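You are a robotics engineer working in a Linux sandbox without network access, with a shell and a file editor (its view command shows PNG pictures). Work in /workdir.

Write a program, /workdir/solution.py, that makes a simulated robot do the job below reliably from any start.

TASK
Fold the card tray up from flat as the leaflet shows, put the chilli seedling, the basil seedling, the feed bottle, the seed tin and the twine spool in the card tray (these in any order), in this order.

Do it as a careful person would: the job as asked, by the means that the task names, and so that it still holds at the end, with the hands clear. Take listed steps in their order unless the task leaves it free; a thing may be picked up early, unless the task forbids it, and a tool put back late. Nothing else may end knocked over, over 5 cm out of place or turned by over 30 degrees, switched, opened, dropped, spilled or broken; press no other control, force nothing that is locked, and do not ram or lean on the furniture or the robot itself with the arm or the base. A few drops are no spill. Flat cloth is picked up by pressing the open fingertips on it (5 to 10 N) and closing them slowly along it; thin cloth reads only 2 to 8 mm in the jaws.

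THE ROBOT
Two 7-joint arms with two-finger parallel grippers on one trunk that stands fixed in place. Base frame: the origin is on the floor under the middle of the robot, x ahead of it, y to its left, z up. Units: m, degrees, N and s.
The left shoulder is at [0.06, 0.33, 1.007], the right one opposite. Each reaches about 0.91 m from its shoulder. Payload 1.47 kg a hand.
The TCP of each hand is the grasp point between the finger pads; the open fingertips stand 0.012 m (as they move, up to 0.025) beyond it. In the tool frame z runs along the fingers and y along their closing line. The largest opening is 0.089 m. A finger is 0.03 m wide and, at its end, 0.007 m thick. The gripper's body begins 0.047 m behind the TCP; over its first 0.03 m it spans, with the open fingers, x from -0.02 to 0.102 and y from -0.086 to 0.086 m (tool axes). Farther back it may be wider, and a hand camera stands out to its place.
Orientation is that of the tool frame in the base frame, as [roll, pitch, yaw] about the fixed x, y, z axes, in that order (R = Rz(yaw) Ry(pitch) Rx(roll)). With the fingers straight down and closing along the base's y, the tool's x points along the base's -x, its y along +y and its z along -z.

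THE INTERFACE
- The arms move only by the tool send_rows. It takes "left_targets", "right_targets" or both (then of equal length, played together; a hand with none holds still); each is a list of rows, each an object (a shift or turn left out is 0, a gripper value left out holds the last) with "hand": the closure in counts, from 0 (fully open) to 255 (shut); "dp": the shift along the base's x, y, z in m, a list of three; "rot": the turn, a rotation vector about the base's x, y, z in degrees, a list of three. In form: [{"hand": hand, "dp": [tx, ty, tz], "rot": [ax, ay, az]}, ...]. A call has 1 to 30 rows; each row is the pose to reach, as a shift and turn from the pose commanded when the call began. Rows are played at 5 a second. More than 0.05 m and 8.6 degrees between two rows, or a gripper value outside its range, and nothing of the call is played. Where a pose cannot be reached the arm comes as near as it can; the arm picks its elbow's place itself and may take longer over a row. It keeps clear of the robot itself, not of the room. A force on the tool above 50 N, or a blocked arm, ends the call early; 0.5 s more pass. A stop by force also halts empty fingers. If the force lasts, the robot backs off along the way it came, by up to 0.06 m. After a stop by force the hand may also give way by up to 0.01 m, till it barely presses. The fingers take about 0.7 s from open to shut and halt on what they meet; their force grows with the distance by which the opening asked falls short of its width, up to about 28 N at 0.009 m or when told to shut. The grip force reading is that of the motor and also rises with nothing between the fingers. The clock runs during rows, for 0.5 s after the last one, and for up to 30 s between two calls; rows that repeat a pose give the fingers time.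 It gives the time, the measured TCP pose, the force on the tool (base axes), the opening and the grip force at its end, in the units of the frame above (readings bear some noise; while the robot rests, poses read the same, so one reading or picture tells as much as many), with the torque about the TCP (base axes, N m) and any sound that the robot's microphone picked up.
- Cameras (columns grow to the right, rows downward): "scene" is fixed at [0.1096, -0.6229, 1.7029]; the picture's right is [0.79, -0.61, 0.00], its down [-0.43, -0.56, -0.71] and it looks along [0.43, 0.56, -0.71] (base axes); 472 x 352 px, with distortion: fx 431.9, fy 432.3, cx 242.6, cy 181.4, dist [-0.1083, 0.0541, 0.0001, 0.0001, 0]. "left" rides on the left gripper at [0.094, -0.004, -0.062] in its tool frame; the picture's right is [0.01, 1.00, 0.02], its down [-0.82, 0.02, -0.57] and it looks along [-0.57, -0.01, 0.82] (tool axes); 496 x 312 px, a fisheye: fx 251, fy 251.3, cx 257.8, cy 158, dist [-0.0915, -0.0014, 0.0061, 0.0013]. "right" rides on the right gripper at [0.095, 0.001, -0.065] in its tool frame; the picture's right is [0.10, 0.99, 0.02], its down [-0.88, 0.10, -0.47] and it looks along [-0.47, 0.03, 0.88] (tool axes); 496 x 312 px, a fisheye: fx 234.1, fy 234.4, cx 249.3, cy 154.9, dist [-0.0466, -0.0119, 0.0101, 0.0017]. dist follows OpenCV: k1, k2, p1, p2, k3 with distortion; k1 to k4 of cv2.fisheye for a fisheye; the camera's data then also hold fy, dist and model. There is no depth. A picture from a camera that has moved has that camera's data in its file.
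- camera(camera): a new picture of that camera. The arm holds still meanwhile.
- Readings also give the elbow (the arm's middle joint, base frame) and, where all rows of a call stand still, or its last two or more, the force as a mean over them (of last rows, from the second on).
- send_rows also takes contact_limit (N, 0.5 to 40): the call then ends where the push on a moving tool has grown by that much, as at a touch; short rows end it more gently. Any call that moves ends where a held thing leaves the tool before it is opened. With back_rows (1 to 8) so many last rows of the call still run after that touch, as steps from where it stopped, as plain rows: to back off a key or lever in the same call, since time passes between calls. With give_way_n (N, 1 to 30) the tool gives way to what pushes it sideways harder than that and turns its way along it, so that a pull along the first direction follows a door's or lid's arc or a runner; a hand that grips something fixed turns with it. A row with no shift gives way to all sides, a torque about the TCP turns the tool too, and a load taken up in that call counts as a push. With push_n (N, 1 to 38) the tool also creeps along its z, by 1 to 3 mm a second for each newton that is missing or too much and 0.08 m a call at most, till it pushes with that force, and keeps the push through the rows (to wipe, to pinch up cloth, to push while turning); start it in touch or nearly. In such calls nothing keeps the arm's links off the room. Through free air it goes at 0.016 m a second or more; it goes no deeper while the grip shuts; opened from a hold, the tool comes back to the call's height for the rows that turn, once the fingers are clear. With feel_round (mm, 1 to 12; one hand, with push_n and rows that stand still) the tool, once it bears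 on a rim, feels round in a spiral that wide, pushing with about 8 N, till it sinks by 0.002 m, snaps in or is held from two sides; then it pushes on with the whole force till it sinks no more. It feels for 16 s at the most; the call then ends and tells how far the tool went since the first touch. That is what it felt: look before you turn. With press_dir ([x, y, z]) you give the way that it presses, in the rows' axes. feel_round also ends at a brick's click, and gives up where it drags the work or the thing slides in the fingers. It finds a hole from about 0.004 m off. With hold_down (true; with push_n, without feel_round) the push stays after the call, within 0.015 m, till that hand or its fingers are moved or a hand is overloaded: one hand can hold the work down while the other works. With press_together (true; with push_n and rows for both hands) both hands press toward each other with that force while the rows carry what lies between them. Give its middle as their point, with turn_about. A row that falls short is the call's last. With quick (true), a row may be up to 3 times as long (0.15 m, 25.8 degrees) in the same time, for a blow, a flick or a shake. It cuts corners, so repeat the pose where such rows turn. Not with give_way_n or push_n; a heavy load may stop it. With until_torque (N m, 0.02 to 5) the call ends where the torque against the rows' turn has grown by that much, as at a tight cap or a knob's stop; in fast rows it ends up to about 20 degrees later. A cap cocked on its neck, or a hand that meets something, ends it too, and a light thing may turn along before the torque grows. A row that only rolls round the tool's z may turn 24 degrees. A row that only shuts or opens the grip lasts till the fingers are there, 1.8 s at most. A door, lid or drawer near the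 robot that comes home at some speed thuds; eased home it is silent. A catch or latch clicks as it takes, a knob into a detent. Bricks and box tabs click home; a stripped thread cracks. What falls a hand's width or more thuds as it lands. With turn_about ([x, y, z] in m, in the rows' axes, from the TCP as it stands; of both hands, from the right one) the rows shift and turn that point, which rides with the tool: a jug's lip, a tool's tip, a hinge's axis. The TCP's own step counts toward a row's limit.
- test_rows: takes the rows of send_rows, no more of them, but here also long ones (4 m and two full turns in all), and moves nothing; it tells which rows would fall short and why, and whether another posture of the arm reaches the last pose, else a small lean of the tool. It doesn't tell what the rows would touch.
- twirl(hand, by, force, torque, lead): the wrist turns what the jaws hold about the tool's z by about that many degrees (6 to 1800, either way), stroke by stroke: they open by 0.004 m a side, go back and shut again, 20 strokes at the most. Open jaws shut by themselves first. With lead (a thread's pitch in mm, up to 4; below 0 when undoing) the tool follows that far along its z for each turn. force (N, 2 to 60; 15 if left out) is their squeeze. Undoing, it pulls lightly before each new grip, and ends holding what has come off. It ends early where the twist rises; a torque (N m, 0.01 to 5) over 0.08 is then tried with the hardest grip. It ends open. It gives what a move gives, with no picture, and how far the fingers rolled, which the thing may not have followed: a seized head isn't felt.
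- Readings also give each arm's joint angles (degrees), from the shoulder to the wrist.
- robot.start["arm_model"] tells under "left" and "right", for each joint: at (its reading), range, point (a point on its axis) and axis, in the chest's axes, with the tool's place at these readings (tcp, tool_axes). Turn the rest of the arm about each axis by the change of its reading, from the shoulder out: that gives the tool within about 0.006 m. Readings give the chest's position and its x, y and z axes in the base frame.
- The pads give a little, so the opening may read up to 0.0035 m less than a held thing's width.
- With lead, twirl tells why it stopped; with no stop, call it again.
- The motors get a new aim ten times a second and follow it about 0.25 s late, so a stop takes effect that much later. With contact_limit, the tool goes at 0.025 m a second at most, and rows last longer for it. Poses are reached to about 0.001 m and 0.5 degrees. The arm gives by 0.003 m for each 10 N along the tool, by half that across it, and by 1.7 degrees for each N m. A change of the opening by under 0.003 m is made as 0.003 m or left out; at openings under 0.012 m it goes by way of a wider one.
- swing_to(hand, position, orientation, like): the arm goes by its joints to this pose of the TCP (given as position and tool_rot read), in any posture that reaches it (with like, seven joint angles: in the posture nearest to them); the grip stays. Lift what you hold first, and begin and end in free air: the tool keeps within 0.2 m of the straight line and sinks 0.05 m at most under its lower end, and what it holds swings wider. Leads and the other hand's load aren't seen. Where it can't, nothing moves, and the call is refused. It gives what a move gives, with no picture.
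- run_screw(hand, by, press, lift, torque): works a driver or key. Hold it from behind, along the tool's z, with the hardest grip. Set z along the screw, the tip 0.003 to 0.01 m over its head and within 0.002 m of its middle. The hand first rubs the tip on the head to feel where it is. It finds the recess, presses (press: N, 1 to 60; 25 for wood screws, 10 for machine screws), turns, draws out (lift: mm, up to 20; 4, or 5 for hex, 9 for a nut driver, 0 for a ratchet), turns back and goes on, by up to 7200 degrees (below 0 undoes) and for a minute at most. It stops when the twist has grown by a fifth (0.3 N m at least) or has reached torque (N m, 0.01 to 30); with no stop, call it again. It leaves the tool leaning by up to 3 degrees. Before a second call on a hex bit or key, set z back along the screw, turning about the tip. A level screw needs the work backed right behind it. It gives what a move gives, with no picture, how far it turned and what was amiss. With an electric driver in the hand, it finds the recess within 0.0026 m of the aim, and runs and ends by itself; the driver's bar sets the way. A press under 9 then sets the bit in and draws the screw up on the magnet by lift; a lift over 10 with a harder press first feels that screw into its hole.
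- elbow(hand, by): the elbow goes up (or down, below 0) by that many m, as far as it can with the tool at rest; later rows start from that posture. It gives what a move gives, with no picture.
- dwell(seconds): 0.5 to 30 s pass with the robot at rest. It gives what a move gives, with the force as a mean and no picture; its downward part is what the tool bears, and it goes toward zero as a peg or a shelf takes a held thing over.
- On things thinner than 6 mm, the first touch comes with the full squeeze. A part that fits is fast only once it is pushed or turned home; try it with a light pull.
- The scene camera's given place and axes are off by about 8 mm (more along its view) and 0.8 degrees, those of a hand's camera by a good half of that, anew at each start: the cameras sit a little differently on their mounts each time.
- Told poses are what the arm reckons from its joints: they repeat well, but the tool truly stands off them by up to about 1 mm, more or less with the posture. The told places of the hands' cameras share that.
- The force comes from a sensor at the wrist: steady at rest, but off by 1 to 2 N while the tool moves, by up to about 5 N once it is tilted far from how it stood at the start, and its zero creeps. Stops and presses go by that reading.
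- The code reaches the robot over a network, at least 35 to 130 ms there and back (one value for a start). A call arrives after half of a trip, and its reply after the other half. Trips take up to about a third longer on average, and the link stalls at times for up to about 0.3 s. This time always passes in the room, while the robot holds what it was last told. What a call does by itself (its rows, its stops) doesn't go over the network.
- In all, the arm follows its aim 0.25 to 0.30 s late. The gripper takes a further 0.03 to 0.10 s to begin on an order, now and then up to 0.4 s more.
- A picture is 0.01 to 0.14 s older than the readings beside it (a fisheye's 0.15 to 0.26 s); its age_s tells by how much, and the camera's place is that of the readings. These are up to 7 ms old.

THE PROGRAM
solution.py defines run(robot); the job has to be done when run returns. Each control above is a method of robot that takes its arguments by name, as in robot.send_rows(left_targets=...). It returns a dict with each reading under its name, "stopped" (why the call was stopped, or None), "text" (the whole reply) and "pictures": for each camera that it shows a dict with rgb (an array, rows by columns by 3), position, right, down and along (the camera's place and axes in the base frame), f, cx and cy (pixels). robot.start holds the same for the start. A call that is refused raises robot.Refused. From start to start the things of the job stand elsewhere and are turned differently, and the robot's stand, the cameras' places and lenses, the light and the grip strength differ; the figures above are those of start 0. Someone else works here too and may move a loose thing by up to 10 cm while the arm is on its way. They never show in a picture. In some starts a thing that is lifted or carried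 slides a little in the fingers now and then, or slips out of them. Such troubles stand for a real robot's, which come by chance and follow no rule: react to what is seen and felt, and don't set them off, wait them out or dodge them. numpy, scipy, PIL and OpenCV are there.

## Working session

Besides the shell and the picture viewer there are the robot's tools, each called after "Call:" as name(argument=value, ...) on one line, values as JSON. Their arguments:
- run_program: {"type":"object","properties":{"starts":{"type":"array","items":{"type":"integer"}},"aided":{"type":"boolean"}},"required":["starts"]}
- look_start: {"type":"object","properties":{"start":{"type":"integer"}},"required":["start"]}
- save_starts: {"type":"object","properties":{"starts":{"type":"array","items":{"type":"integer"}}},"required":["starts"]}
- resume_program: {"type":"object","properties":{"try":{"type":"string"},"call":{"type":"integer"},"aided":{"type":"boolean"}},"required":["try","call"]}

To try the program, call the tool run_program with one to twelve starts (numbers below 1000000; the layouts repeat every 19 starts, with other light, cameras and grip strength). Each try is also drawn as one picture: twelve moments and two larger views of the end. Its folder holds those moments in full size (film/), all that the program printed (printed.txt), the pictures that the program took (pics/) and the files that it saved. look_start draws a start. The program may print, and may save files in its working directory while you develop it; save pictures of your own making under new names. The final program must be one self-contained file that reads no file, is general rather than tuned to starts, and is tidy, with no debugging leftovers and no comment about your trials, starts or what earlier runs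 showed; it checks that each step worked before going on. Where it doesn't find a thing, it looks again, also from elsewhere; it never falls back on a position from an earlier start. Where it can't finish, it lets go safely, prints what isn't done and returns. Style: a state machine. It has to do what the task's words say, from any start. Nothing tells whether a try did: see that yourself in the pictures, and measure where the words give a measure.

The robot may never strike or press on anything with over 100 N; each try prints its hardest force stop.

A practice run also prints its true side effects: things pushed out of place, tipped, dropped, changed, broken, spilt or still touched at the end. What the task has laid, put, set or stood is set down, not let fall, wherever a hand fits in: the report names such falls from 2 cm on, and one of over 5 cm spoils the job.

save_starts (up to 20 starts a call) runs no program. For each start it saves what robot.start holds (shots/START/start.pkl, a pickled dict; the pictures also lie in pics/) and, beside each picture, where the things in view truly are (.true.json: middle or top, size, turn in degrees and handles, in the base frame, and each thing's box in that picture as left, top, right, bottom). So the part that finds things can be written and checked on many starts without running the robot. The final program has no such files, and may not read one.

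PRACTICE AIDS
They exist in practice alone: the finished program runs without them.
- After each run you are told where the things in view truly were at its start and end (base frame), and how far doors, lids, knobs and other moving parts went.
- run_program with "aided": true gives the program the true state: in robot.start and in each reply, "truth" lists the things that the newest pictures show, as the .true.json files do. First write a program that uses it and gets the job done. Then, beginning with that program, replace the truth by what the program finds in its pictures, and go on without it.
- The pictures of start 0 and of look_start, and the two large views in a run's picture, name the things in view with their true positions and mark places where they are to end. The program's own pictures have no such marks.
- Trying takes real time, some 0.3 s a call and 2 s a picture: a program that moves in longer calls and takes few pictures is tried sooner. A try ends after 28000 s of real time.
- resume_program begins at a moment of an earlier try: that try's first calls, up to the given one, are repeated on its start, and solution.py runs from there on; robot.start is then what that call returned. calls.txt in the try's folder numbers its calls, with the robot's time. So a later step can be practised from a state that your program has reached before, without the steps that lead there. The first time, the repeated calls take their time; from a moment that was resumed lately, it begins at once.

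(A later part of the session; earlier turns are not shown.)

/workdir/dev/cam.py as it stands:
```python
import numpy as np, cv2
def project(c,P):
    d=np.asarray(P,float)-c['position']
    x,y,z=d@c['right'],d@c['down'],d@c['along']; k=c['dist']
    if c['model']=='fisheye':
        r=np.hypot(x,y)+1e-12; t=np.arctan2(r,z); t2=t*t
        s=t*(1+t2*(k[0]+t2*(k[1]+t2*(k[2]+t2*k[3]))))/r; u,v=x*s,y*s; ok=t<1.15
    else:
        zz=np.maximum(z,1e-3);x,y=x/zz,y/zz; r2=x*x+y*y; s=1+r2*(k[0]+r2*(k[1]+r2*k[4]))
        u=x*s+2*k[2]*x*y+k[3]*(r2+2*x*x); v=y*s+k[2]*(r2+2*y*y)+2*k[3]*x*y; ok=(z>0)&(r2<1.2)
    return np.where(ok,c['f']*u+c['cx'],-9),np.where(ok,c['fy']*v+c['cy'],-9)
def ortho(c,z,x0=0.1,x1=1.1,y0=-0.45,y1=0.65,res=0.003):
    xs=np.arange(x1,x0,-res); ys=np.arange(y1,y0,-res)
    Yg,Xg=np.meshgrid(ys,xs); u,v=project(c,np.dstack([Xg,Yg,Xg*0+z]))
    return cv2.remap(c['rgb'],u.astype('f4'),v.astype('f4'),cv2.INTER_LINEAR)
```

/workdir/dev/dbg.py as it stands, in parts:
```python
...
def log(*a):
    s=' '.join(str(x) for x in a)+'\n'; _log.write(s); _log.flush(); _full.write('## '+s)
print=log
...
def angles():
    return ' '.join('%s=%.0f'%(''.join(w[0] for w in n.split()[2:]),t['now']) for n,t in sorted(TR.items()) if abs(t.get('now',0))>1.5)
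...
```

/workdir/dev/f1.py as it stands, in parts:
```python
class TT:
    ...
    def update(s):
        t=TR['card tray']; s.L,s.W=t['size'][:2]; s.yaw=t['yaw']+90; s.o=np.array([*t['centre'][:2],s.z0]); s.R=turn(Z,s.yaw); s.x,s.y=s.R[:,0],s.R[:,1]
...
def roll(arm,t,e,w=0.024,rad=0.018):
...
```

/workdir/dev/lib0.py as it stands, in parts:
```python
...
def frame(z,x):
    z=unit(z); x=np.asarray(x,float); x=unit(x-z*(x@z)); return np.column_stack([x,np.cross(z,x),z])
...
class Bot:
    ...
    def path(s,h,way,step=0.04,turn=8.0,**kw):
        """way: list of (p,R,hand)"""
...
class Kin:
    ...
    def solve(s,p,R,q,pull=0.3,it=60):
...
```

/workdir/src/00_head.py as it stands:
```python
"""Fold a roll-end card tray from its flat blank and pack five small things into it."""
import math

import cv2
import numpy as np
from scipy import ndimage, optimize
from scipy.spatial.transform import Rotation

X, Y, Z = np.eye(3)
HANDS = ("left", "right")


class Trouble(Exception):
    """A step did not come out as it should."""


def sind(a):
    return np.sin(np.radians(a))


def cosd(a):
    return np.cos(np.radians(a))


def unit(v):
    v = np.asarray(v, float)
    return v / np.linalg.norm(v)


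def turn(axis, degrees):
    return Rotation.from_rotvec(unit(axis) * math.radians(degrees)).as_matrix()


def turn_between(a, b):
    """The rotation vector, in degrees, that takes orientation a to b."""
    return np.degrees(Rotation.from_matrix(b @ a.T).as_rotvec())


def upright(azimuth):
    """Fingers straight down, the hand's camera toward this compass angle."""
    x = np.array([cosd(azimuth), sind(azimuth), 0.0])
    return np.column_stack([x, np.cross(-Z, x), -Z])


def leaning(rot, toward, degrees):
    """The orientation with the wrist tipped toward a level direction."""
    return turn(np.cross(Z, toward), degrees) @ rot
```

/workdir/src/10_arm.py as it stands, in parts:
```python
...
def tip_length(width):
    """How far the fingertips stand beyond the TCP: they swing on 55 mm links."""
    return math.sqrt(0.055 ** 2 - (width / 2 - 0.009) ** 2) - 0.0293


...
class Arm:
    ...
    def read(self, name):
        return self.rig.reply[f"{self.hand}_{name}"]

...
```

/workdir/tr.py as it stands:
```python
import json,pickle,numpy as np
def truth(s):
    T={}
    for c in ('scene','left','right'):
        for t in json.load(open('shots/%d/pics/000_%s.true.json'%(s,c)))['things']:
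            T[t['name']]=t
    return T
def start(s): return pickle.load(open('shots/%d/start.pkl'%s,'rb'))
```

View /workdir/v/o.png

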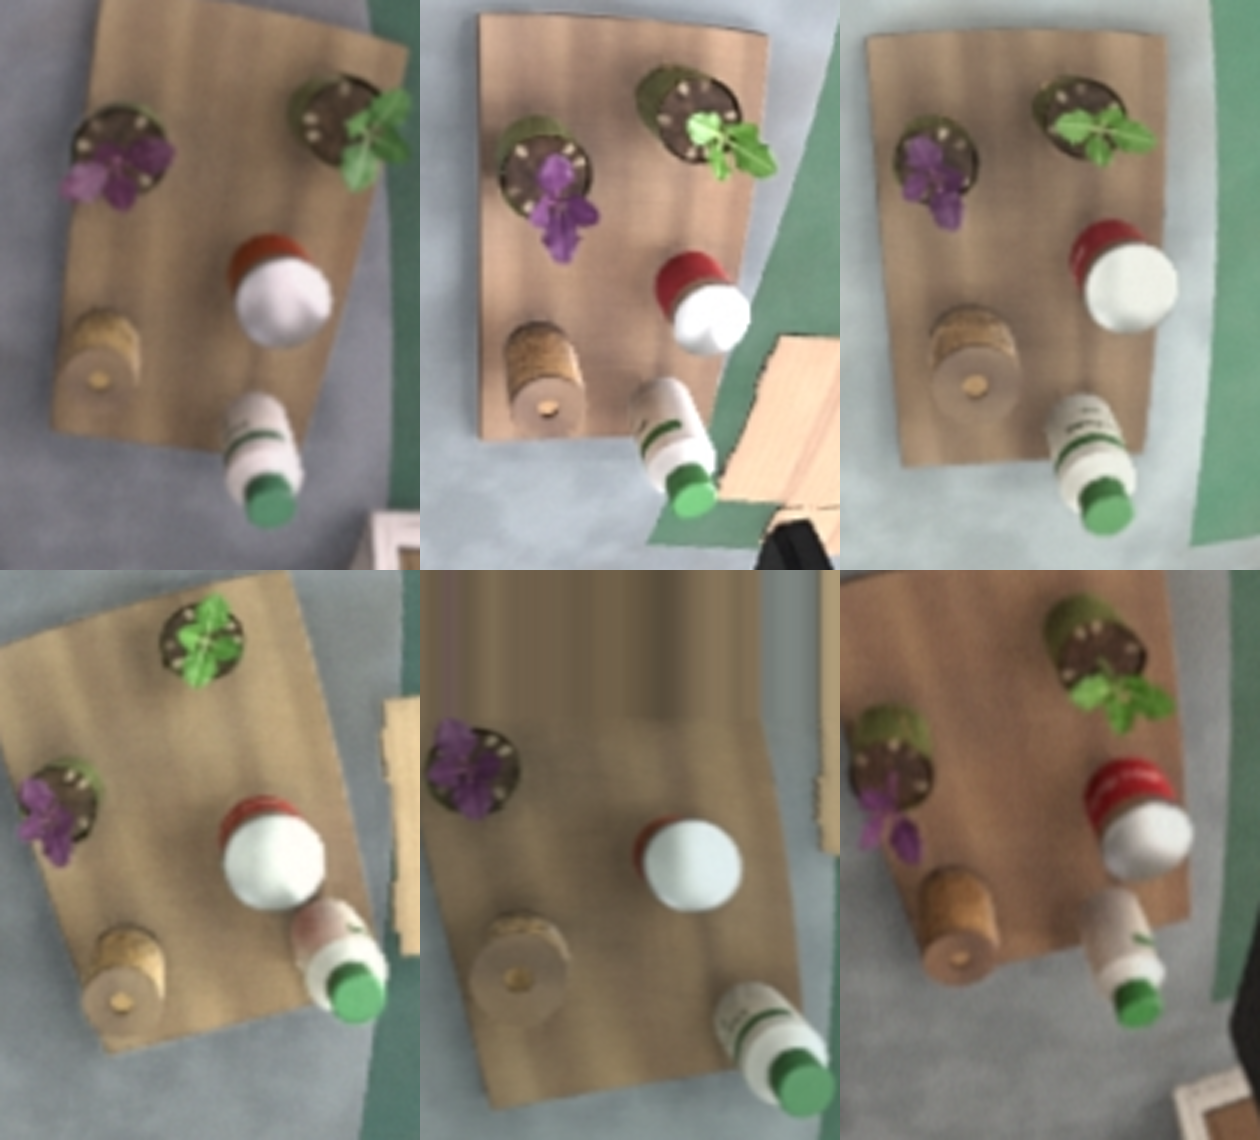

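```bash
cd /workdir && cat > dev/o3.py <<'E'
import sys; sys.path[:0]=['/workdir','/workdir/dev']
import tr, numpy as np, cv2, pickle
from cam import *
ims=[]
for s in (4,12):
    S=tr.start(s); T=tr.truth(s); c=S['pictures']['left']; t=T['card tray']; a=np.radians(t['yaw']+90); print(t['size'])
    g=np.arange(-0.145,0.145,0.0004)[::-1]; h=np.arange(-0.26,0.26,0.0004)[::-1]
    Yg,Xg=np.meshgrid(h,g)
    P=np.dstack([t['centre'][0]+Xg*np.cos(a)-Yg*np.sin(a),t['centre'][1]+Xg*np.sin(a)+Yg*np.cos(a),Xg*0+t['foot_top_z'][1]])
    u,v=project(c,P); ims.append(cv2.remap(c['rgb'],u.astype('f4'),v.astype('f4'),cv2.INTER_CUBIC))
cv2.imwrite('v/o.png',np.vstack(ims)[...,::-1])
for s in range(19):
    T=tr.truth(s); t=T['card tray']; a=np.radians(t['yaw']+90); R=np.array([[np.cos(a),np.sin(a)],[-np.sin(a),np.cos(a)]]); L,W=t['size'][:2]
    def f(n,k): 
        o=[np.abs(R@(np.array(T[m][k][:2])-t['centre'][:2])) for m in T if m.endswith(n)]
        return np.mean(o,0)*1000 if o else np.array([np.nan]*2)
    w=np.nanmean([f('front wall','centre'),f('back wall','centre')],0); wp=np.nanmean([f('front wall','pivot'),f('back wall','pivot')],0)
    print(s,L,W,'wall piv %.1f h %.1f | ear piv y %.1f len %.1f cx %.1f| ow piv %.1f top piv %.1f iw piv %.1f iw len %.1f'%(wp[0]-W*500,2*(w[0]-wp[0]),f('ear','pivot')[1]-L*500,2*(f('ear','centre')-f('ear','pivot'))[1],f('ear','centre')[0]-W*500,f('outer wall','pivot')[1]-L*500,f('wall top','pivot')[1]-L*500,f('inner wall','pivot')[1]-L*500,2*(f('inner wall','centre')-f('inner wall','pivot'))[1]))
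E
python3 dev/o3.py 2>/dev/null
```

```text
[0.218, 0.12, 0.003]
[0.237, 0.129, 0.003]
0 0.232 0.129 wall piv 0.4 h 55.0 | ear piv y -3.3 len 57.2 cx 26.5| ow piv -0.1 top piv 54.9 iw piv 62.5 iw len 52.8
1 0.216 0.143 wall piv 0.5 h 51.6 | ear piv y -3.2 len 63.3 cx 25.1| ow piv 0.2 top piv 52.3 iw piv 58.6 iw len 52.0
2 0.216 0.133 wall piv 0.4 h 58.0 | ear piv y -3.1 len 59.4 cx 27.9| ow piv 0.1 top piv 58.2 iw piv 64.6 iw len 57.2
3 0.223 0.131 wall piv 0.3 h 52.3 | ear piv y -3.1 len 58.5 cx 25.3| ow piv 0.2 top piv 53.3 iw piv nan iw len nan
4 0.218 0.12 wall piv 0.1 h 53.0 | ear piv y -3.6 len 54.1 cx 25.0| ow piv 0.5 top piv 50.8 iw piv 58.1 iw len 51.0
5 0.229 0.135 wall piv -0.4 h 54.9 | ear piv y -3.1 len 60.0 cx 25.1| ow piv -0.1 top piv 54.4 iw piv 61.4 iw len 53.0
6 0.235 0.136 wall piv 0.4 h 55.6 | ear piv y -3.6 len 60.2 cx 26.8| ow piv -0.7 top piv 54.9 iw piv 61.9 iw len 54.4
7 0.231 0.134 wall piv 0.0 h 56.0 | ear piv y -3.5 len 59.0 cx 27.0| ow piv 0.0 top piv 55.6 iw piv 62.6 iw len 56.0
8 0.211 0.145 wall piv 0.5 h 56.0 | ear piv y -3.0 len 64.0 cx 27.5| ow piv 0.0 top piv 55.5 iw piv 62.5 iw len 54.0
9 0.233 0.147 wall piv 0.0 h 56.4 | ear piv y -3.0 len 65.5 cx 26.5| ow piv 0.5 top piv 56.9 iw piv 63.3 iw len 54.4
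10 0.239 0.139 wall piv 0.5 h 54.3 | ear piv y -2.8 len 61.5 cx 26.6| ow piv -0.2 top piv 55.5 iw piv 61.6 iw len 54.3
11 0.239 0.13 wall piv -0.0 h 54.2 | ear piv y -3.4 len 58.7 cx 25.5| ow piv -0.1 top piv 54.0 iw piv 60.3 iw len 52.8
12 0.237 0.129 wall piv -0.4 h 54.1 | ear piv y -2.9 len 57.9 cx 24.6| ow piv 0.2 top piv 53.8 iw piv 60.8 iw len 52.2
13 0.229 0.14 wall piv 0.4 h 55.2 | ear piv y -3.5 len 62.8 cx 26.7| ow piv 0.3 top piv 56.3 iw piv 63.0 iw len 53.9
14 0.228 0.127 wall piv 0.5 h 53.4 | ear piv y -2.9 len 56.3 cx 25.5| ow piv 0.3 top piv 52.9 iw piv 60.2 iw len 53.4
15 0.204 0.144 wall piv 0.3 h 54.6 | ear piv y -3.1 len 64.1 cx 26.2| ow piv 1.0 top piv 55.6 iw piv 62.3 iw len 52.8
16 0.199 0.13 wall piv -0.2 h 56.5 | ear piv y -3.4 len 58.7 cx 26.4| ow piv -0.3 top piv 55.7 iw piv 62.8 iw len 55.3
17 0.237 0.146 wall piv 0.4 h 53.8 | ear piv y -3.6 len 65.5 cx 26.2| ow piv -0.4 top piv 54.3 iw piv 61.6 iw len 51.9
18 0.212 0.135 wall piv -0.1 h 58.0 | ear piv y -3.0 len 59.4 cx 27.0| ow piv 0.3 top piv 57.4 iw piv 64.1 iw len 57.2
```

View /workdir/v/o.png

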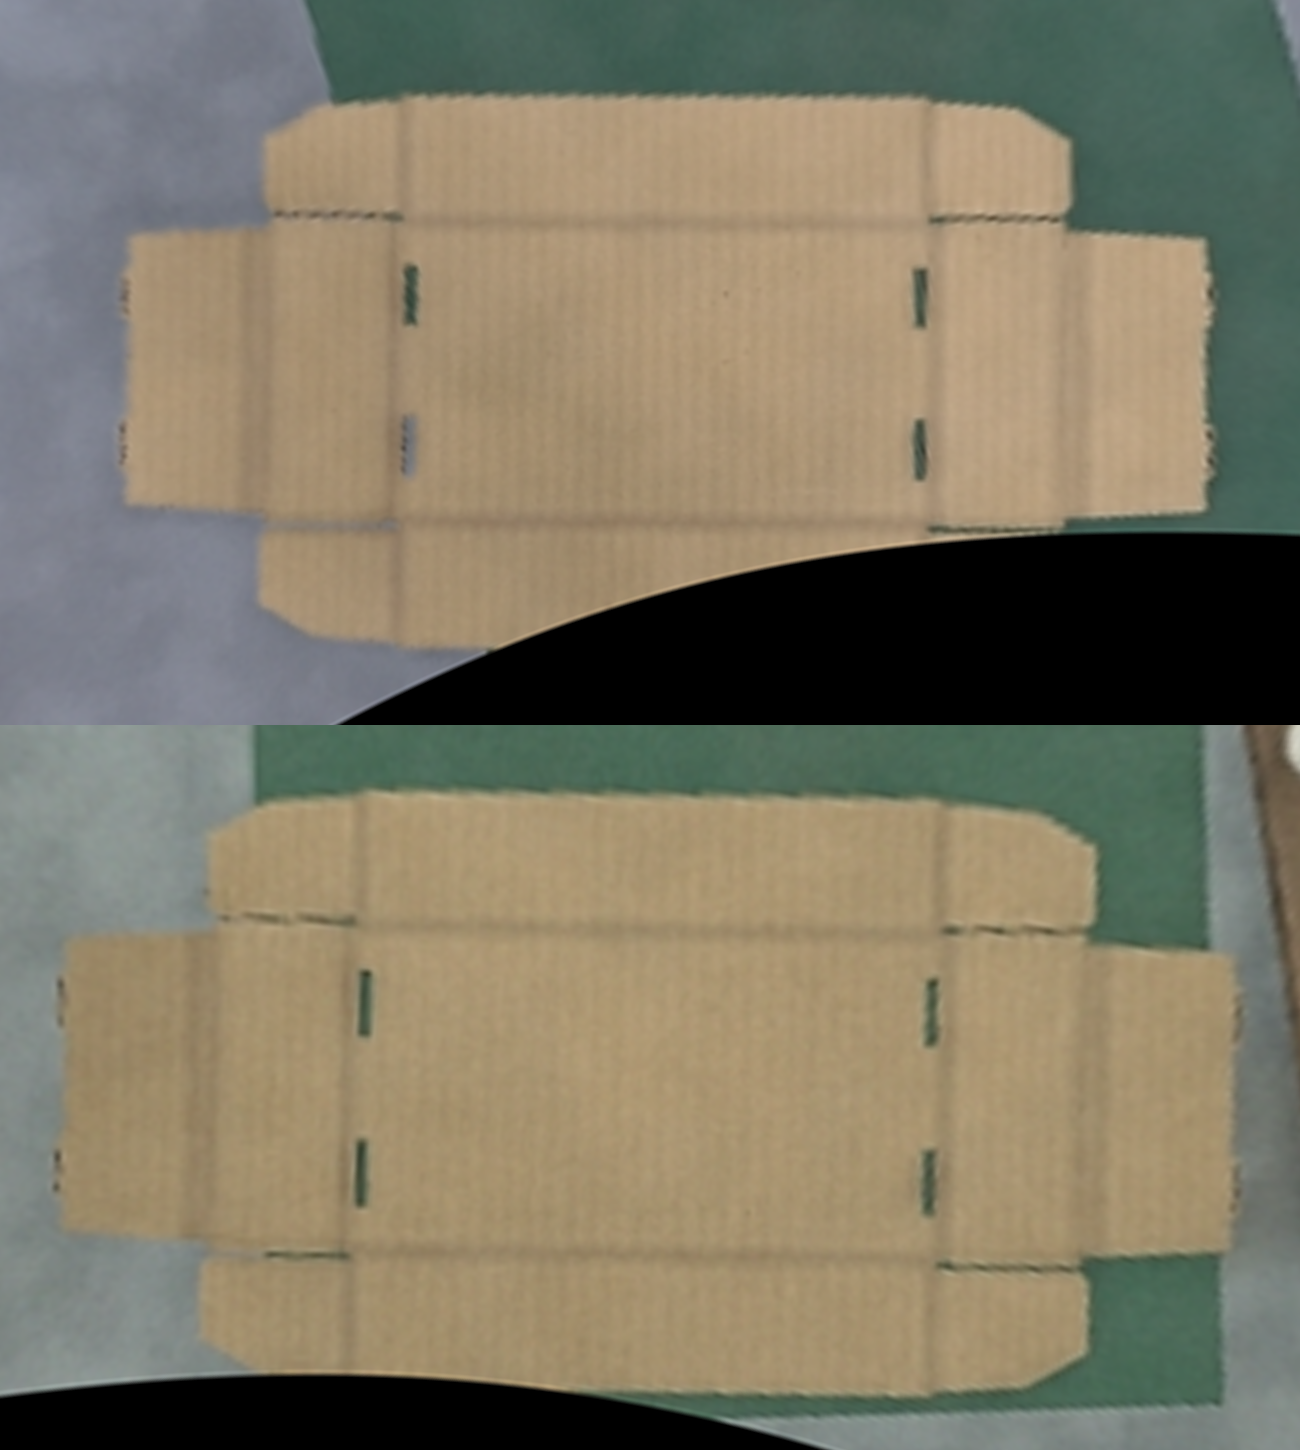

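```bash
cd /workdir && cat > src/20_tray.py <<'E'
# ---------------------------------------------------------------- the tray

BOTH = (-1, 1)
CARD = 0.003
TOP_STRIP = 0.007
PLACE = ("x", "y", "yaw")
SIZE = ("length", "width", "height")


class Tray:
    """The tray's place, size and crease angles.

    Its x runs from the front wall (side -1) to the back wall (side 1), its y from the right end (-1)
    to the left end (1), its z up from the table.
    """

    def __init__(self, table):
        self.values = dict(x=0.5, y=0.2, z=table, yaw=0.0, length=0.22, width=0.135, height=0.055)
        self.values.update({(crease, i): 0.0 for crease in ("wall", "outer", "top", "inner") for i in BOTH})
        self.values.update({("ear", side, end): 0.0 for side in BOTH for end in BOTH})

    def __getitem__(self, key):
        return self.values[key]

    def __setitem__(self, key, value):
        self.values[key] = value

    def axes(self):
        c, s = cosd(self["yaw"]), sind(self["yaw"])
        return np.array([[c, s, 0], [-s, c, 0], [0, 0, 1]])

    def at(self, x=0.0, y=0.0, z=0.0):
        return np.array([self["x"], self["y"], self["z"]]) + np.array([x, y, z]) @ self.axes()

    def local(self, point):
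        return self.axes() @ (point - self.at())

    def measures(self):
        """Half the floor's width, half its length, and the walls' height."""
        return self["width"] / 2, self["length"] / 2, self["height"]

    def panels(self):
        """Each panel's outline halfway through the card, and its normal."""
        w, l, h = self.measures()
        plain = [(np.zeros(3), X, Y, [(-w, -l), (w, -l), (w, l), (-w, l)])]
        for side in BOTH:
            root, up = side * w * X, side * cosd(self["wall", side]) * X + sind(self["wall", side]) * Z
            inward, hinge, ear = np.cross(up, side * Y), l - CARD, 0.84 * w + CARD
            plain.append((root, Y, up, [(-hinge, 0), (hinge, 0), (hinge, h), (-hinge, h)]))
            for end in BOTH:
                along = end * cosd(self["ear", side, end]) * Y + sind(self["ear", side, end]) * inward
                outline = [(0, 0.003), (ear, 0.003), (ear, 0.66 * h), (0.65 * ear, h - 0.0045), (0, h - 0.0015)]
                plain.append((root + end * hinge * Y, along, up, outline))
        for end in BOTH:
            root, angle = end * l * Y, 0
            for crease, run, near, far in (("outer", h, w, w), ("top", TOP_STRIP, w - 0.003, w - 0.003),
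                                           ("inner", h - 0.0012, w - 0.003, w - 0.006)):
                angle += self[crease, end]
                along = end * cosd(angle) * Y + sind(angle) * Z
                plain.append((root, X, along, [(-near, 0), (near, 0), (far, run), (-far, run)]))
                root = root + run * along
        axes, origin = self.axes(), self.at(z=CARD / 2)
        return [(origin + (root + np.array(outline) @ [a, b]) @ axes, np.cross(a, b) @ axes)
                for root, a, b, outline in plain]

    def faces(self, eye):
        """The outlines of the card's faces that are turned to an eye."""
        return [outline + normal * math.copysign(CARD / 2, normal @ (eye - outline[0]))
                for outline, normal in self.panels()]


E
cat > src/30_view.py <<'E'
# ---------------------------------------------------------------- pictures

CARD_WARMTH = 0.5  # by how much log(red / blue) of the card exceeds that of the grey table
MAP_STEP = 0.004


def box(xs, ys, zs):
    return np.array([[x, y, z] for x in xs for y in ys for z in zs])


def hand_boxes(width):
    """The two fingers, the gripper with its camera and the wrist, as boxes in the tool frame."""
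    tip, parts = tip_length(width), []
    for side in BOTH:
        parts.append(box((-0.016, 0.016), side * (width / 2 + np.array([-0.001, 0.012])), (tip - 0.045, tip + 0.001)))
        parts.append(box((-0.021, 0.021), side * (width / 2 + np.array([-0.004, 0.04])), (-0.09, tip - 0.04)))
    return parts + [box((-0.045, 0.045), (-0.06, 0.06), (-0.33, -0.047)), box((0, 0.125), (-0.05, 0.05), (-0.11, -0.047))]


class View:
    """A picture of a hand's camera. The mount holds that camera's shift (m) and turn (rad) on its bracket."""

    def __init__(self, picture, mount):
        self.picture, self.mount = picture, mount
        self.rgb = picture["rgb"].astype(np.float32)
        self.logs = np.log(cv2.GaussianBlur(self.rgb, (0, 0), 0.7) + 6)
        self.shape = self.rgb.shape[:2]
        rows, columns = np.indices(self.shape)
        self.clear = (np.hypot(columns - picture["cx"], rows - picture["cy"]) < 0.47 * self.shape[1]).astype(np.uint8)
        self.clear[:2] = self.clear[-2:] = 0

    def eye(self):
        return self.picture["position"] + self.mount[:3] @ self.axes()

    def axes(self):
        return np.array([self.picture[name] for name in ("right", "down", "along")])

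    def project(self, points):
        """Column and row of points in the base frame."""
        c, k = self.picture, self.picture["dist"]
        seen = (points - self.eye()) @ self.axes().T
        seen = seen + np.cross(self.mount[3:], seen)
        off = np.hypot(seen[..., 0], seen[..., 1]) + 1e-9
        angle = np.minimum(np.arctan2(off, seen[..., 2]), 1.5)
        if c.get("model") == "fisheye":
            radius = angle * np.polyval([*k[::-1], 1], angle ** 2)
        else:
            radius = np.minimum(np.tan(angle), 1.3)
            radius = radius * np.polyval([k[4], k[1], k[0], 1], radius ** 2)
        return seen[..., :2] * (radius / off)[..., None] * [c["f"], c["fy"]] + [c["cx"], c["cy"]]

    def draw(self, shapes):
        """The pixels that some flat outlines cover."""
        mask = np.zeros(self.shape, np.uint8)
        for corners in shapes:
            points = np.concatenate(np.linspace(corners, np.roll(corners, -1, 0), 6, endpoint=False, axis=1))
            cv2.fillPoly(mask, [np.round(self.project(points) * 16).astype(np.int32)], 1, shift=4)
        return mask

    def hide(self, corners):
        """Leave out the pixels behind a box."""
        if ((corners - self.eye()) @ self.axes()[2]).max() > 0:
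            hull = cv2.convexHull(np.round(self.project(corners)).astype(np.int32))
            cv2.fillConvexPoly(self.clear, hull, 0)
            cv2.polylines(self.clear, [hull], True, 0, 12)

    def card_warmth(self, tray):
        """The warmth that the card has in this picture."""
        covered = (self.draw(tray.faces(self.eye())) & self.clear) > 0
        if covered.sum() < 300:
            raise Trouble("the tray is not in view")
        return np.percentile((self.logs[..., 0] - self.logs[..., 2])[covered], 55)


def sample(image, pixels):
    pixels = pixels.astype(np.float32)
    return cv2.remap(image.astype(np.float32, copy=False), pixels[..., 0], pixels[..., 1], cv2.INTER_LINEAR)


def level_grid(centre, reach, step):
    """Points of a level square: rows along x, columns along y."""
    offsets = np.arange(-round(reach / step), round(reach / step) + 1) * step
    return centre + offsets[:, None, None] * X + offsets[None, :, None] * Y


def search_tray(view, tray, reach, turns, scales=(1.0,)):
    """Move the tray to where its outline suits the warm colours in a view best; gives the match, up to 1."""
    half = round(0.3 / MAP_STEP)
    grid = level_grid(tray.at(), reach + half * MAP_STEP, MAP_STEP)
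    pixels, eye = view.project(grid), view.eye()
    clear = (sample(view.clear, pixels) > 0.99).astype(np.float32)
    logs = sample(view.logs, pixels)
    if clear.sum() < 1000:
        return 0.0
    logs -= np.median(logs[clear > 0], axis=0)
    warm = (logs[..., 0] - logs[..., 2] + 0.5 * np.minimum(logs[..., 1] + 0.3, 0)).clip(-0.6, 0.6) * clear
    start, best = dict(tray.values), (0.0, {})

    def summed(image, template):
        return cv2.matchTemplate(image, template, cv2.TM_CCORR)

    for by, scale in itertools.product(turns, scales):
        trial = {"yaw": start["yaw"] + by, **{key: start[key] * scale for key in SIZE}}
        tray.values.update(trial)
        inside = np.zeros((2 * half + 1, 2 * half + 1), np.float32)
        for face in tray.faces(eye):
            cast = eye + (face - eye) * ((tray["z"] - eye[2]) / (face[:, 2] - eye[2]))[:, None] - tray.at()
            cv2.fillPoly(inside, [np.round(cast[:, 1::-1] / MAP_STEP + half).astype(np.int32)], 1)
        around = cv2.dilate(inside, np.ones((11, 11))) - inside
        inside -= 0.9 * cv2.erode(inside, np.ones((11, 11)))
        n_in, n_out = summed(clear, inside) + 1, summed(clear, around) + 1
        mean_in, mean_out = summed(warm, inside) / n_in, summed(warm, around) / n_out
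        spread = np.sqrt(np.maximum(summed(warm ** 2, inside) / n_in - mean_in ** 2, 0))
        match = (mean_in - mean_out - spread) / CARD_WARMTH * np.minimum(1, np.minimum(n_in, n_out) / (0.35 * around.sum()))
        row, column = np.unravel_index(match.argmax(), match.shape)
        if match[row, column] > best[0]:
            best = match[row, column], dict(zip("xy", grid[row + half, column + half]), **trial)
    tray.values.update({**start, **best[1]})
    return best[0]


def find_edges(view, tray, reach):
    """Where the card ends near the tray's outline, within some pixels.

    Gives the outline's points (as weights on the faces' corners), their normals in the picture,
    the pixels found, and how many points were looked at.
    """
    faces = tray.faces(view.eye())
    corners, mask = np.concatenate(faces), view.draw(faces)
    pairs = [(first + i, first + (i + 1) % len(face))
             for first, face in zip(np.cumsum([0] + [len(f) for f in faces]), faces) for i in range(len(face))]
    weights, tangents, one = [], [], np.eye(len(corners))
    for i, j in pairs:
        length = np.linalg.norm(corners[j] - corners[i])
        for part in np.arange(0.005, length - 0.004, 0.004) / length:
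            weights.append(one[i] * (1 - part) + one[j] * part)
            tangents.append((corners[j] - corners[i]) * 0.001 / length)
    weights = np.array(weights)
    pixels = view.project(weights @ corners)
    normals = (view.project(weights @ corners + tangents) - pixels)[:, ::-1] * [1, -1]
    normals /= np.linalg.norm(normals, axis=1, keepdims=True) + 1e-9

    def across(image, offsets):
        return sample(image, pixels[:, None] + normals[:, None] * np.array(offsets)[:, None])

    normals *= np.where(across(mask, [2.5]) > 0.5, -1, 1)
    offsets = np.arange(-reach - 3, reach + 3.1, 0.5)
    looked = ((across(mask, [2.5, 4, 6]).max(1) < 0.1) & (across(mask, [-2, -4]).min(1) > 0.9)
              & (across(view.clear, offsets).min(1) > 0.99))
    warmth = view.card_warmth(tray)
    colours = across(view.rgb, offsets)
    card = colours[..., 0] - math.exp(warmth - CARD_WARMTH) * colours[..., 2]
    fall = -ndimage.gaussian_filter1d(card, 2, axis=1, order=1)
    k, rows = fall[:, 6:-6].argmax(1) + 6, np.arange(len(fall))
    before, peak, after = (fall[rows, k + d] for d in (-1, 0, 1))
    found = offsets[k] + 0.25 * (after - before) / np.maximum(2 * peak - before - after, 1e-3)
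    logs = np.log(colours + 6)
    inner, outer = ((logs[..., 0] - logs[..., 2] - warmth)[rows, k + d] for d in (-6, 6))
    good = looked & (peak >= np.maximum(before, after)) & (inner > -0.25) & (inner - outer > 0.18)
    return weights[good], normals[good], (pixels + normals * found[:, None])[good], looked.sum()


def fit_tray(views, tray, free, mounts=(), reaches=(10, 5, 3)):
    """Fit some of the tray's values, and cameras' mounts, to its outline; gives the share of it that fits."""
    spreads = np.array([0.02 if key in ("x", "y", "z") + SIZE else 10.0 for key in free]
                       + ([0.004] * 3 + [0.008] * 3) * len(mounts))
    expected = np.r_[[tray[key] for key in free], np.zeros(6 * len(mounts))]
    guess = (np.concatenate([[tray[key] for key in free], *mounts]) - expected) / spreads

    def misses(scaled, edges):
        values = expected + scaled * spreads
        tray.values.update(zip(free, values))
        for mount, part in zip(mounts, values[len(free):].reshape(-1, 6)):
            mount[:] = part
        return np.concatenate([((view.project(weights @ np.concatenate(tray.faces(view.eye()))) - found) * normals).sum(1)
                               for view, (weights, normals, found, _) in zip(views, edges)])

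    for reach in reaches:
        edges = [find_edges(view, tray, reach) for view in views]
        for _ in range(2):
            miss = misses(guess, edges)
            jac = np.column_stack([(misses(guess + nudge, edges) - miss) * 1e3 for nudge in np.eye(len(guess)) / 1e3])
            move = np.zeros(len(guess))
            for width in (1, 0.5, 0.25, 0.2, 0.2):
                trust = jac.T / (1 + ((miss + jac @ move) / (width * reach)) ** 2)
                move = -np.linalg.solve(trust @ jac + 2 * np.eye(len(guess)), trust @ miss + 2 * guess)
            guess = guess + move
    return (np.abs(misses(guess, edges)) < 1.5).sum() / max(40, sum(found[3] for found in edges))


def find_mat(views, tray):
    """The middle of the green mat's front edge, and the mat's turn."""
    grid = level_grid(tray.at(), 0.42, MAP_STEP)
    green, seen, card = (np.zeros(grid.shape[:2]) for _ in range(3))
    for view in views:
        pixels, covered = view.project(grid), view.draw(tray.faces(view.eye()))
        tint = view.logs @ np.float32([-0.5, 1, -0.5])
        clear = sample(view.clear, pixels) > 0.99
        green += clear * (sample(tint, pixels) - np.median(tint[(covered & view.clear) > 0]))
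        seen += clear
        card += sample(covered, pixels)
    patches, _ = ndimage.label(ndimage.binary_opening(green > 0.13 * np.maximum(seen, 1), np.ones((3, 3))))
    beside = np.unique(patches[ndimage.binary_dilation(card > 0.5, iterations=4)])
    points = grid[np.isin(patches, beside[beside > 0])]
    if len(points) * MAP_STEP ** 2 < 0.02:
        raise Trouble("the mat is not to be seen")
    yaw = (cv2.minAreaRect(points[:, :2].astype(np.float32))[2] + 45) % 90 - 45
    local = points @ turn(Z, yaw)
    return turn(Z, yaw) @ [local[:, 0].min(), (local[:, 1].min() + local[:, 1].max()) / 2, tray["z"]], yaw


E
sed -i 's/^import math/import itertools\nimport math/' src/00_head.py
cat > dev/S.py <<'E'
import sys,glob; sys.path[:0]=['/workdir','/workdir/dev']
for f in sorted(glob.glob('/workdir/src/[0-8]*.py')): exec(compile(open(f).read(),f,'exec'))
import tr,pickle,time
np.set_printoptions(precision=4,suppress=True,linewidth=200)
def mkview(pic,reply,hand,mount=None):
    v=View(pic,np.zeros(6) if mount is None else mount)
    for h in HANDS:
        pos=np.array(reply[h+'_position']); rot=Rotation.from_euler('xyz',reply[h+'_tool_rot'],degrees=True).as_matrix()
        for b in hand_boxes(reply[h+'_width'])[:4 if h==hand else None]: v.hide(pos+b@rot.T)
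    return v
def overlay(v,t,k=1):
    im=cv2.resize((v.rgb*(0.6+0.4*v.clear[...,None])).astype('u1'),None,fx=k,fy=k,interpolation=cv2.INTER_CUBIC)
    for c in t.faces(v.eye()):
        p=np.concatenate(np.linspace(c,np.roll(c,-1,0),6,endpoint=False,axis=1))
        cv2.polylines(im,[np.round(((v.project(p)+.5)*k-.5)*16).astype('i4')],True,(0,0,255),1,cv2.LINE_AA,4)
    return im
def mont(ims,cols,out='/workdir/v/o.png'):
    ims=list(ims)
    while len(ims)%cols: ims.append(ims[0]*0)
    cv2.imwrite(out,np.vstack([np.hstack(ims[i:i+cols]) for i in range(0,len(ims),cols)])[...,::-1])
E
cat > dev/t1.py <<'E'
from S import *
ims=[]
for s in range(19):
    S=tr.start(s); T=tr.truth(s)['card tray']; v=mkview(S['pictures']['left'],S,'left'); t=Tray(0.74); t0=time.time()
    m=search_tray(v,t,0.3,range(-84,91,6),(0.95,1.05)); t1=time.time(); sh=fit_tray([v],t,PLACE+SIZE,[v.mount],(14,8,4,3)); t2=time.time()
    e,y=find_mat([v],t)
    print(s,'m %.2f sh %.2f'%(m,sh),(np.array([t['x'],t['y'],t['length'],t['width']])-(T['centre'][:2]+T['size'][:2]))*1000//1,'%.1f h %.4f'%(t['yaw']-T['yaw']-90,t['height']),'mat',e[:2],'%.0f'%y,'%.1f %.1f'%(t1-t0,t2-t1))
    if s in (0,3,6,10): ims.append(overlay(v,t))
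mont(ims,2)
E
cd dev && python3 t1.py
```

```text
Traceback (most recent call last):
  File "/workdir/dev/t1.py", line 4, in <module>
    S=tr.start(s); T=tr.truth(s)['card tray']; v=mkview(S['pictures']['left'],S,'left'); t=Tray(0.74); t0=time.time()
  File "/workdir/tr.py", line 8, in start
    def start(s): return pickle.load(open('shots/%d/start.pkl'%s,'rb'))
                                     ~~~~^^^^^^^^^^^^^^^^^^^^^^^^^^^^^
FileNotFoundError: [Errno 2] No such file or directory: 'shots/0/start.pkl'
```

View /workdir/v/o.png

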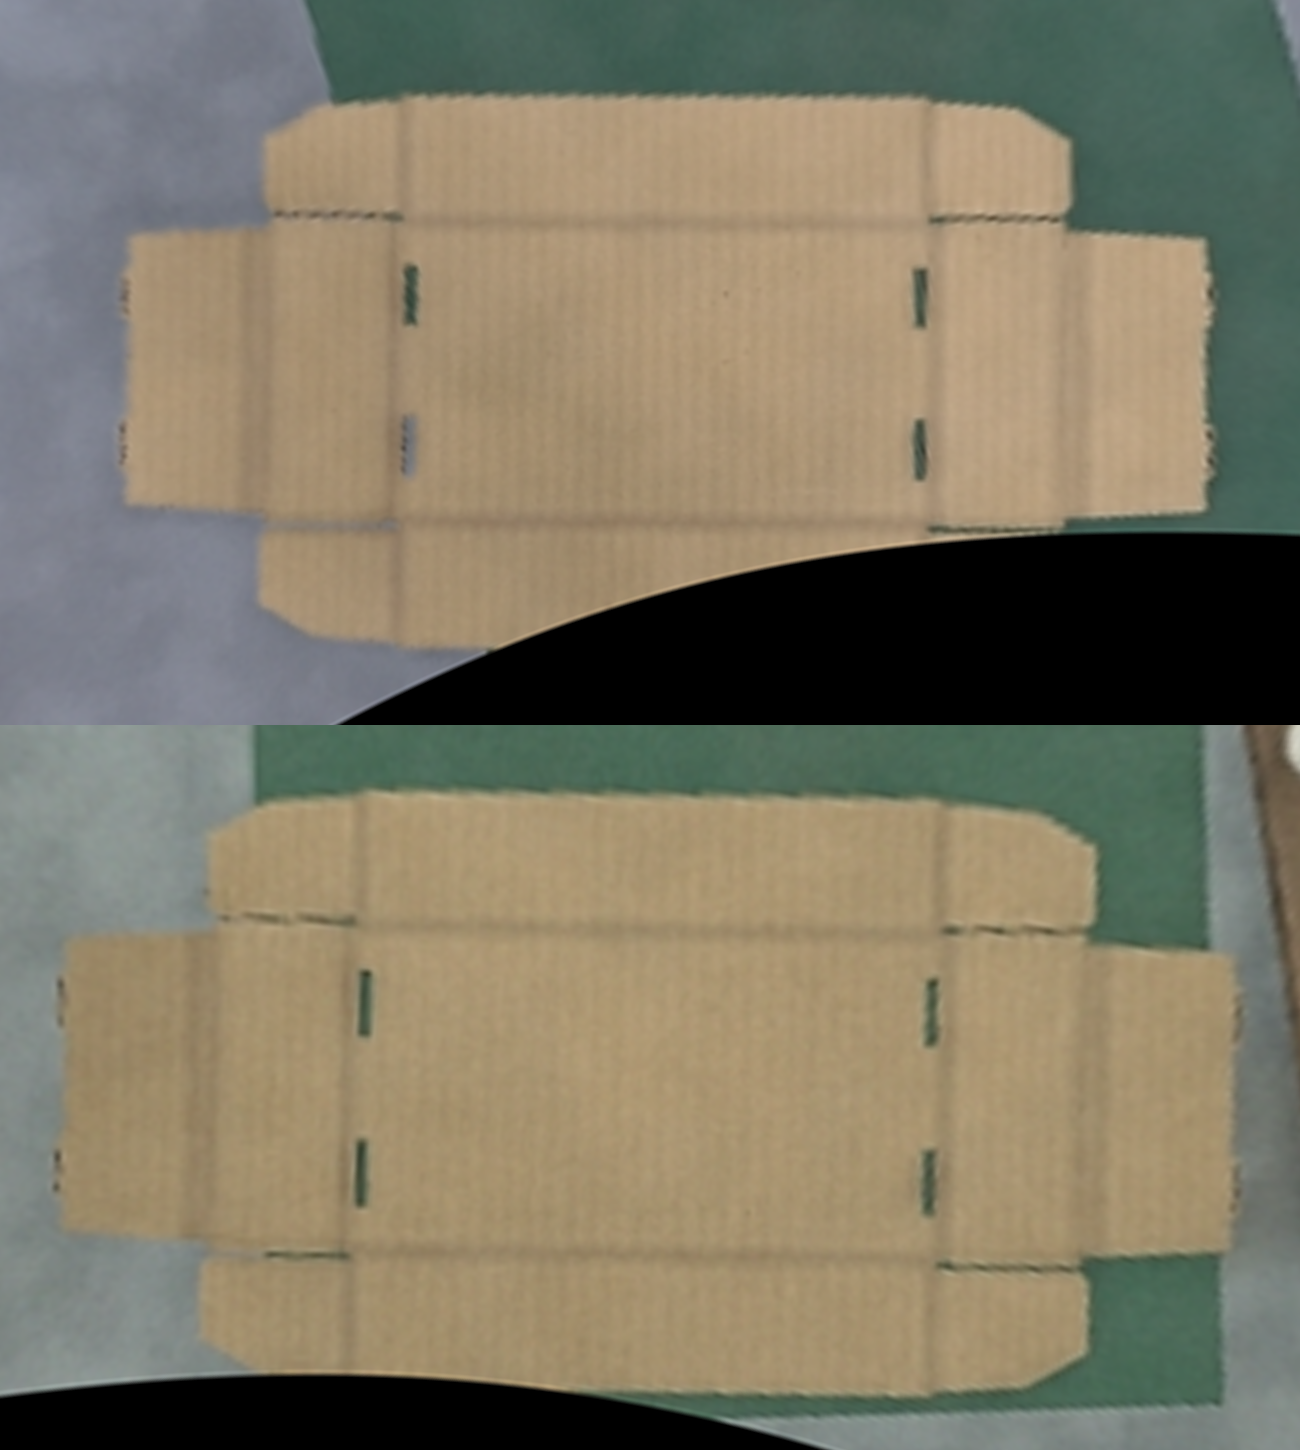

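```bash
cd /workdir && python3 dev/t1.py
```

```text
0 m 0.61 sh 1.00 [-5. -1. -2. -1.] 0.7 h 0.0531 mat [0.4629 0.1741] -13 0.6 0.1Traceback (most recent call last):
  File "/workdir/dev/t1.py", line 6, in <module>
    e,y=find_mat([v],t)
        ~~~~~~~~^^^^^^^
  File "/workdir/src/30_view.py", line 206, in find_mat
    raise Trouble("the mat is not to be seen")
S.Trouble: the mat is not to be seen
```

```bash
cd /workdir && cat > dev/t2.py <<'E'
from S import *
for s in range(19):
    S=tr.start(s); T=tr.truth(s)['card tray']; v=mkview(S['pictures']['left'],S,'left'); t=Tray(0.74)
    m=search_tray(v,t,0.3,range(-84,91,6),(0.95,1.05)); sh=fit_tray([v],t,PLACE+SIZE,[v.mount],(14,8,4,3))
    cov=v.draw(t.faces(v.eye())); ring=(cv2.dilate(cov,np.ones((61,61)))>0)&~(cv2.dilate(cov,np.ones((9,9)))>0)&(v.clear>0)
    c=np.median(v.logs[(cov&v.clear)>0],0); d=v.logs[ring]-c; rg=d[:,1]-d[:,0]; bg=d[:,1]-d[:,2]
    thr=cv2.threshold((rg*150).clip(0,255).astype('u1'),0,1,cv2.THRESH_OTSU)[0]/150; k=rg>thr
    print(s,'m %.2f sh %.2f'%(m,sh),np.round((np.array([t['x'],t['y'],t['length'],t['width']])-(T['centre'][:2]+T['size'][:2]))*1000),'%.1f h %.4f'%(t['yaw']-T['yaw']-90,t['height']),'mat G-R %.2f G-B %.2f  table %.2f %.2f'%(np.median(rg[k]),np.median(bg[k]),np.median(rg[~k]),np.median(bg[~k])))
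E
python3 dev/t2.py
```

```text
0 m 0.61 sh 1.00 [-5. -0. -2. -0.] 0.7 h 0.0531 mat G-R 0.46 G-B 0.03  table 0.21 -0.18
1 m 0.58 sh 0.88 [-5.  1.  3.  1.] 0.0 h 0.0502 mat G-R 0.33 G-B -0.15  table 0.12 -0.26
2 m 0.68 sh 1.00 [-12.  -7.   5.   2.] 0.0 h 0.0563 mat G-R 0.40 G-B -0.15  table 0.16 -0.26
3 m 0.61 sh 1.00 [-1. -3.  3.  2.] -0.1 h 0.0518 mat G-R 0.33 G-B -0.13  table 0.17 -0.20
4 m 0.64 sh 1.00 [-6. -4.  1.  0.] -0.4 h 0.0496 mat G-R 0.44 G-B -0.11  table 0.16 -0.30
5 m 0.59 sh 1.00 [-5. -1. -2. -2.] 0.4 h 0.0516 mat G-R 0.41 G-B -0.03  table 0.19 -0.21
6 m 0.61 sh 1.00 [-3.  1.  0. -0.] 0.3 h 0.0536 mat G-R 0.41 G-B -0.15  table 0.24 -0.33
7 m 0.47 sh 1.00 [3. 2. 4. 0.] -0.3 h 0.0541 mat G-R 0.44 G-B -0.02  table 0.19 -0.20
8 m 0.49 sh 1.00 [-9. -3.  5.  3.] 0.4 h 0.0547 mat G-R 0.47 G-B -0.01  table 0.21 -0.27
9 m 0.61 sh 1.00 [-2. -1.  7.  3.] -0.3 h 0.0556 mat G-R 0.45 G-B 0.05  table 0.23 -0.18
10 m 0.57 sh 1.00 [-2. -3.  4.  1.] 0.5 h 0.0536 mat G-R 0.40 G-B -0.19  table 0.17 -0.27
11 m 0.64 sh 1.00 [-6.  1.  2.  1.] 0.1 h 0.0525 mat G-R 0.40 G-B -0.14  table 0.20 -0.30
12 m 0.44 sh 1.00 [-4.  3.  3.  0.] -1.0 h 0.0526 mat G-R 0.43 G-B -0.09  table 0.18 -0.24
13 m 0.78 sh 1.00 [-2.  1.  9.  3.] -0.2 h 0.0558 mat G-R 0.37 G-B -0.25  table 0.15 -0.33
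14 m 0.65 sh 1.00 [ 3.  0. -5. -3.] 0.9 h 0.0499 mat G-R 0.45 G-B -0.06  table 0.23 -0.22
15 m 0.67 sh 1.00 [2. 1. 3. 2.] -0.2 h 0.0533 mat G-R 0.40 G-B -0.11  table 0.21 -0.24
16 m 0.44 sh 1.00 [-4. -2. -1. -1.] -0.7 h 0.0534 mat G-R 0.38 G-B -0.01  table 0.15 -0.18
17 m 0.57 sh 1.00 [-1.  2.  1. -0.] -0.0 h 0.0520 mat G-R 0.36 G-B -0.20  table 0.16 -0.33
18 m 0.79 sh 1.00 [2. 2. 3. 1.] 0.8 h 0.0561 mat G-R 0.51 G-B -0.08  table 0.26 -0.25
```

```bash
cd /workdir && python3 - <<'E'
s=open('src/30_view.py').read()
a=s.index('def find_mat')
s=s[:a]+'''def find_mat(views, tray):
    """The middle of the front edge of the green mat under the blank, and the mat's turn."""
    grid = level_grid(tray.at(), 0.42, MAP_STEP)
    green, seen, card = (np.zeros(grid.shape[:2]) for _ in range(3))
    for view in views:
        pixels, covered = view.project(grid), view.draw(tray.faces(view.eye()))
        tint = view.logs @ np.float32([-0.7, 1, -0.3])
        clear = sample(view.clear, pixels) > 0.99
        green += clear * (sample(tint, pixels) - np.median(tint[(covered & view.clear) > 0]))
        seen += clear
        card += sample(covered, pixels)
    green /= np.maximum(seen, 1)
    rim = ndimage.binary_dilation(card > 0.5, iterations=5) & (card < 0.5) & (seen > 0)
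    patches, _ = ndimage.label(ndimage.binary_opening(green > np.percentile(green[rim], 80) - 0.08, np.ones((4, 4))))
    points = grid[np.isin(patches, patches[rim]) & (patches > 0)]
    if not 0.02 < len(points) * MAP_STEP ** 2 < 0.2:
        raise Trouble("the mat is not to be seen")
    yaw = (cv2.minAreaRect(points[:, :2].astype(np.float32))[2] + 45) % 90 - 45
    local = points @ turn(Z, yaw)
    return turn(Z, yaw) @ [local[:, 0].min(), (local[:, 1].min() + local[:, 1].max()) / 2, tray["z"]], yaw


'''
open('src/30_view.py','w').write(s)
E
cat > dev/t1.py <<'E'
from S import *
for s in range(19):
    S=tr.start(s); TT=tr.truth(s); T=TT['card tray']; v=mkview(S['pictures']['left'],S,'left'); t=Tray(0.74); t0=time.time()
    m=search_tray(v,t,0.3,range(-84,91,6),(0.95,1.05)); t1=time.time(); sh=fit_tray([v],t,PLACE+SIZE,[v.mount],(14,8,4,3)); t2=time.time()
    e,y=find_mat([v],t); R=turn(Z,y)
    it=np.array([TT[n]['centre'] for n in ('chilli seedling','basil seedling','feed bottle','seed tin','twine spool')]); l=(it-e)@R
    g=e+R@[0.145,l[:,1].max()+0.31,0]
    print(s,'mat',e[:2],'%.0f'%y,'tray',((t.at()-e)@R)[:2],'%.0f'%(t['yaw']-y),'item y %.3f'%l[:,1].max(),'goal',g[:2],'dr %.3f'%np.hypot(*(g+R@[0.025,-0.05,0]-[0.06,-0.33,0])[:2]))
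E
python3 dev/t1.py
```

```text
0 mat [0.4644 0.1741] -14 tray [0.1901 0.0849] -11 item y -0.227 goal [0.625  0.2209] dr 0.762
1 mat [0.4169 0.1729] -13 tray [0.1268 0.0376] 35 item y -0.247 goal [0.5723 0.2024] dr 0.711
2 mat [0.2706 0.1389] -2 tray [0.155  0.0726] 38 item y -0.254 goal [0.4176 0.1895] dr 0.604
3 mat [0.3095 0.146 ] -2 tray [0.1247 0.0469] -42 item y -0.200 goal [0.458  0.2514] dr 0.678
4 mat [0.2784 0.1623] 5 tray [0.1347 0.0892] -16 item y -0.216 goal [0.4153 0.2673] dr 0.671
5 mat [0.4015 0.164 ] -14 tray [0.2454 0.0635] 3 item y -0.229 goal [0.5619 0.2078] dr 0.706
6 mat [0.314  0.0659] 13 tray [0.2157 0.0814] 26 item y -0.225 goal [0.4368 0.1803] dr 0.623
7 mat [0.3116 0.1548] -1 tray [0.132  0.0797] 3 item y -0.251 goal [0.4576 0.2109] dr 0.647
8 mat [0.3158 0.0961] 9 tray [0.1955 0.077 ] -9 item y -0.243 goal [0.4482 0.1858] dr 0.631
9 mat [0.4029 0.1541] -11 tray [0.1561 0.0777] -26 item y -0.242 goal [0.5584 0.1919] dr 0.694
10 mat [0.2642 0.1246] -2 tray [0.138  0.0419] 8 item y -0.220 goal [0.4119 0.2102] dr 0.617
11 mat [0.3957 0.1733] -10 tray [0.1346 0.0642] -13 item y -0.236 goal [0.5514 0.2211] dr 0.711
12 mat [0.2716 0.1372] 6 tray [0.1286 0.036 ] -3 item y -0.235 goal [0.4084 0.2259] dr 0.634
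13 mat [0.2512 0.1685] 4 tray [0.1143 0.0648] -26 item y -0.244 goal [0.3912 0.2448] dr 0.638
14 mat [0.2873 0.1631] 0 tray [0.12  0.072] -12 item y -0.240 goal [0.4323 0.233 ] dr 0.649
15 mat [0.3954 0.17  ] -15 tray [0.15   0.0639] -9 item y -0.217 goal [0.5595 0.223 ] dr 0.714
16 mat [0.3096 0.1546] -9 tray [0.1427 0.071 ] -4 item y -0.240 goal [0.4641 0.2001] dr 0.636
17 mat [0.3785 0.0755] 12 tray [0.217  0.0747] 4 item y -0.222 goal [0.503  0.1907] dr 0.675
18 mat [0.3773 0.1182] 7 tray [0.1916 0.0737] 29 item y -0.249 goal [0.5142 0.1954] dr 0.681
```

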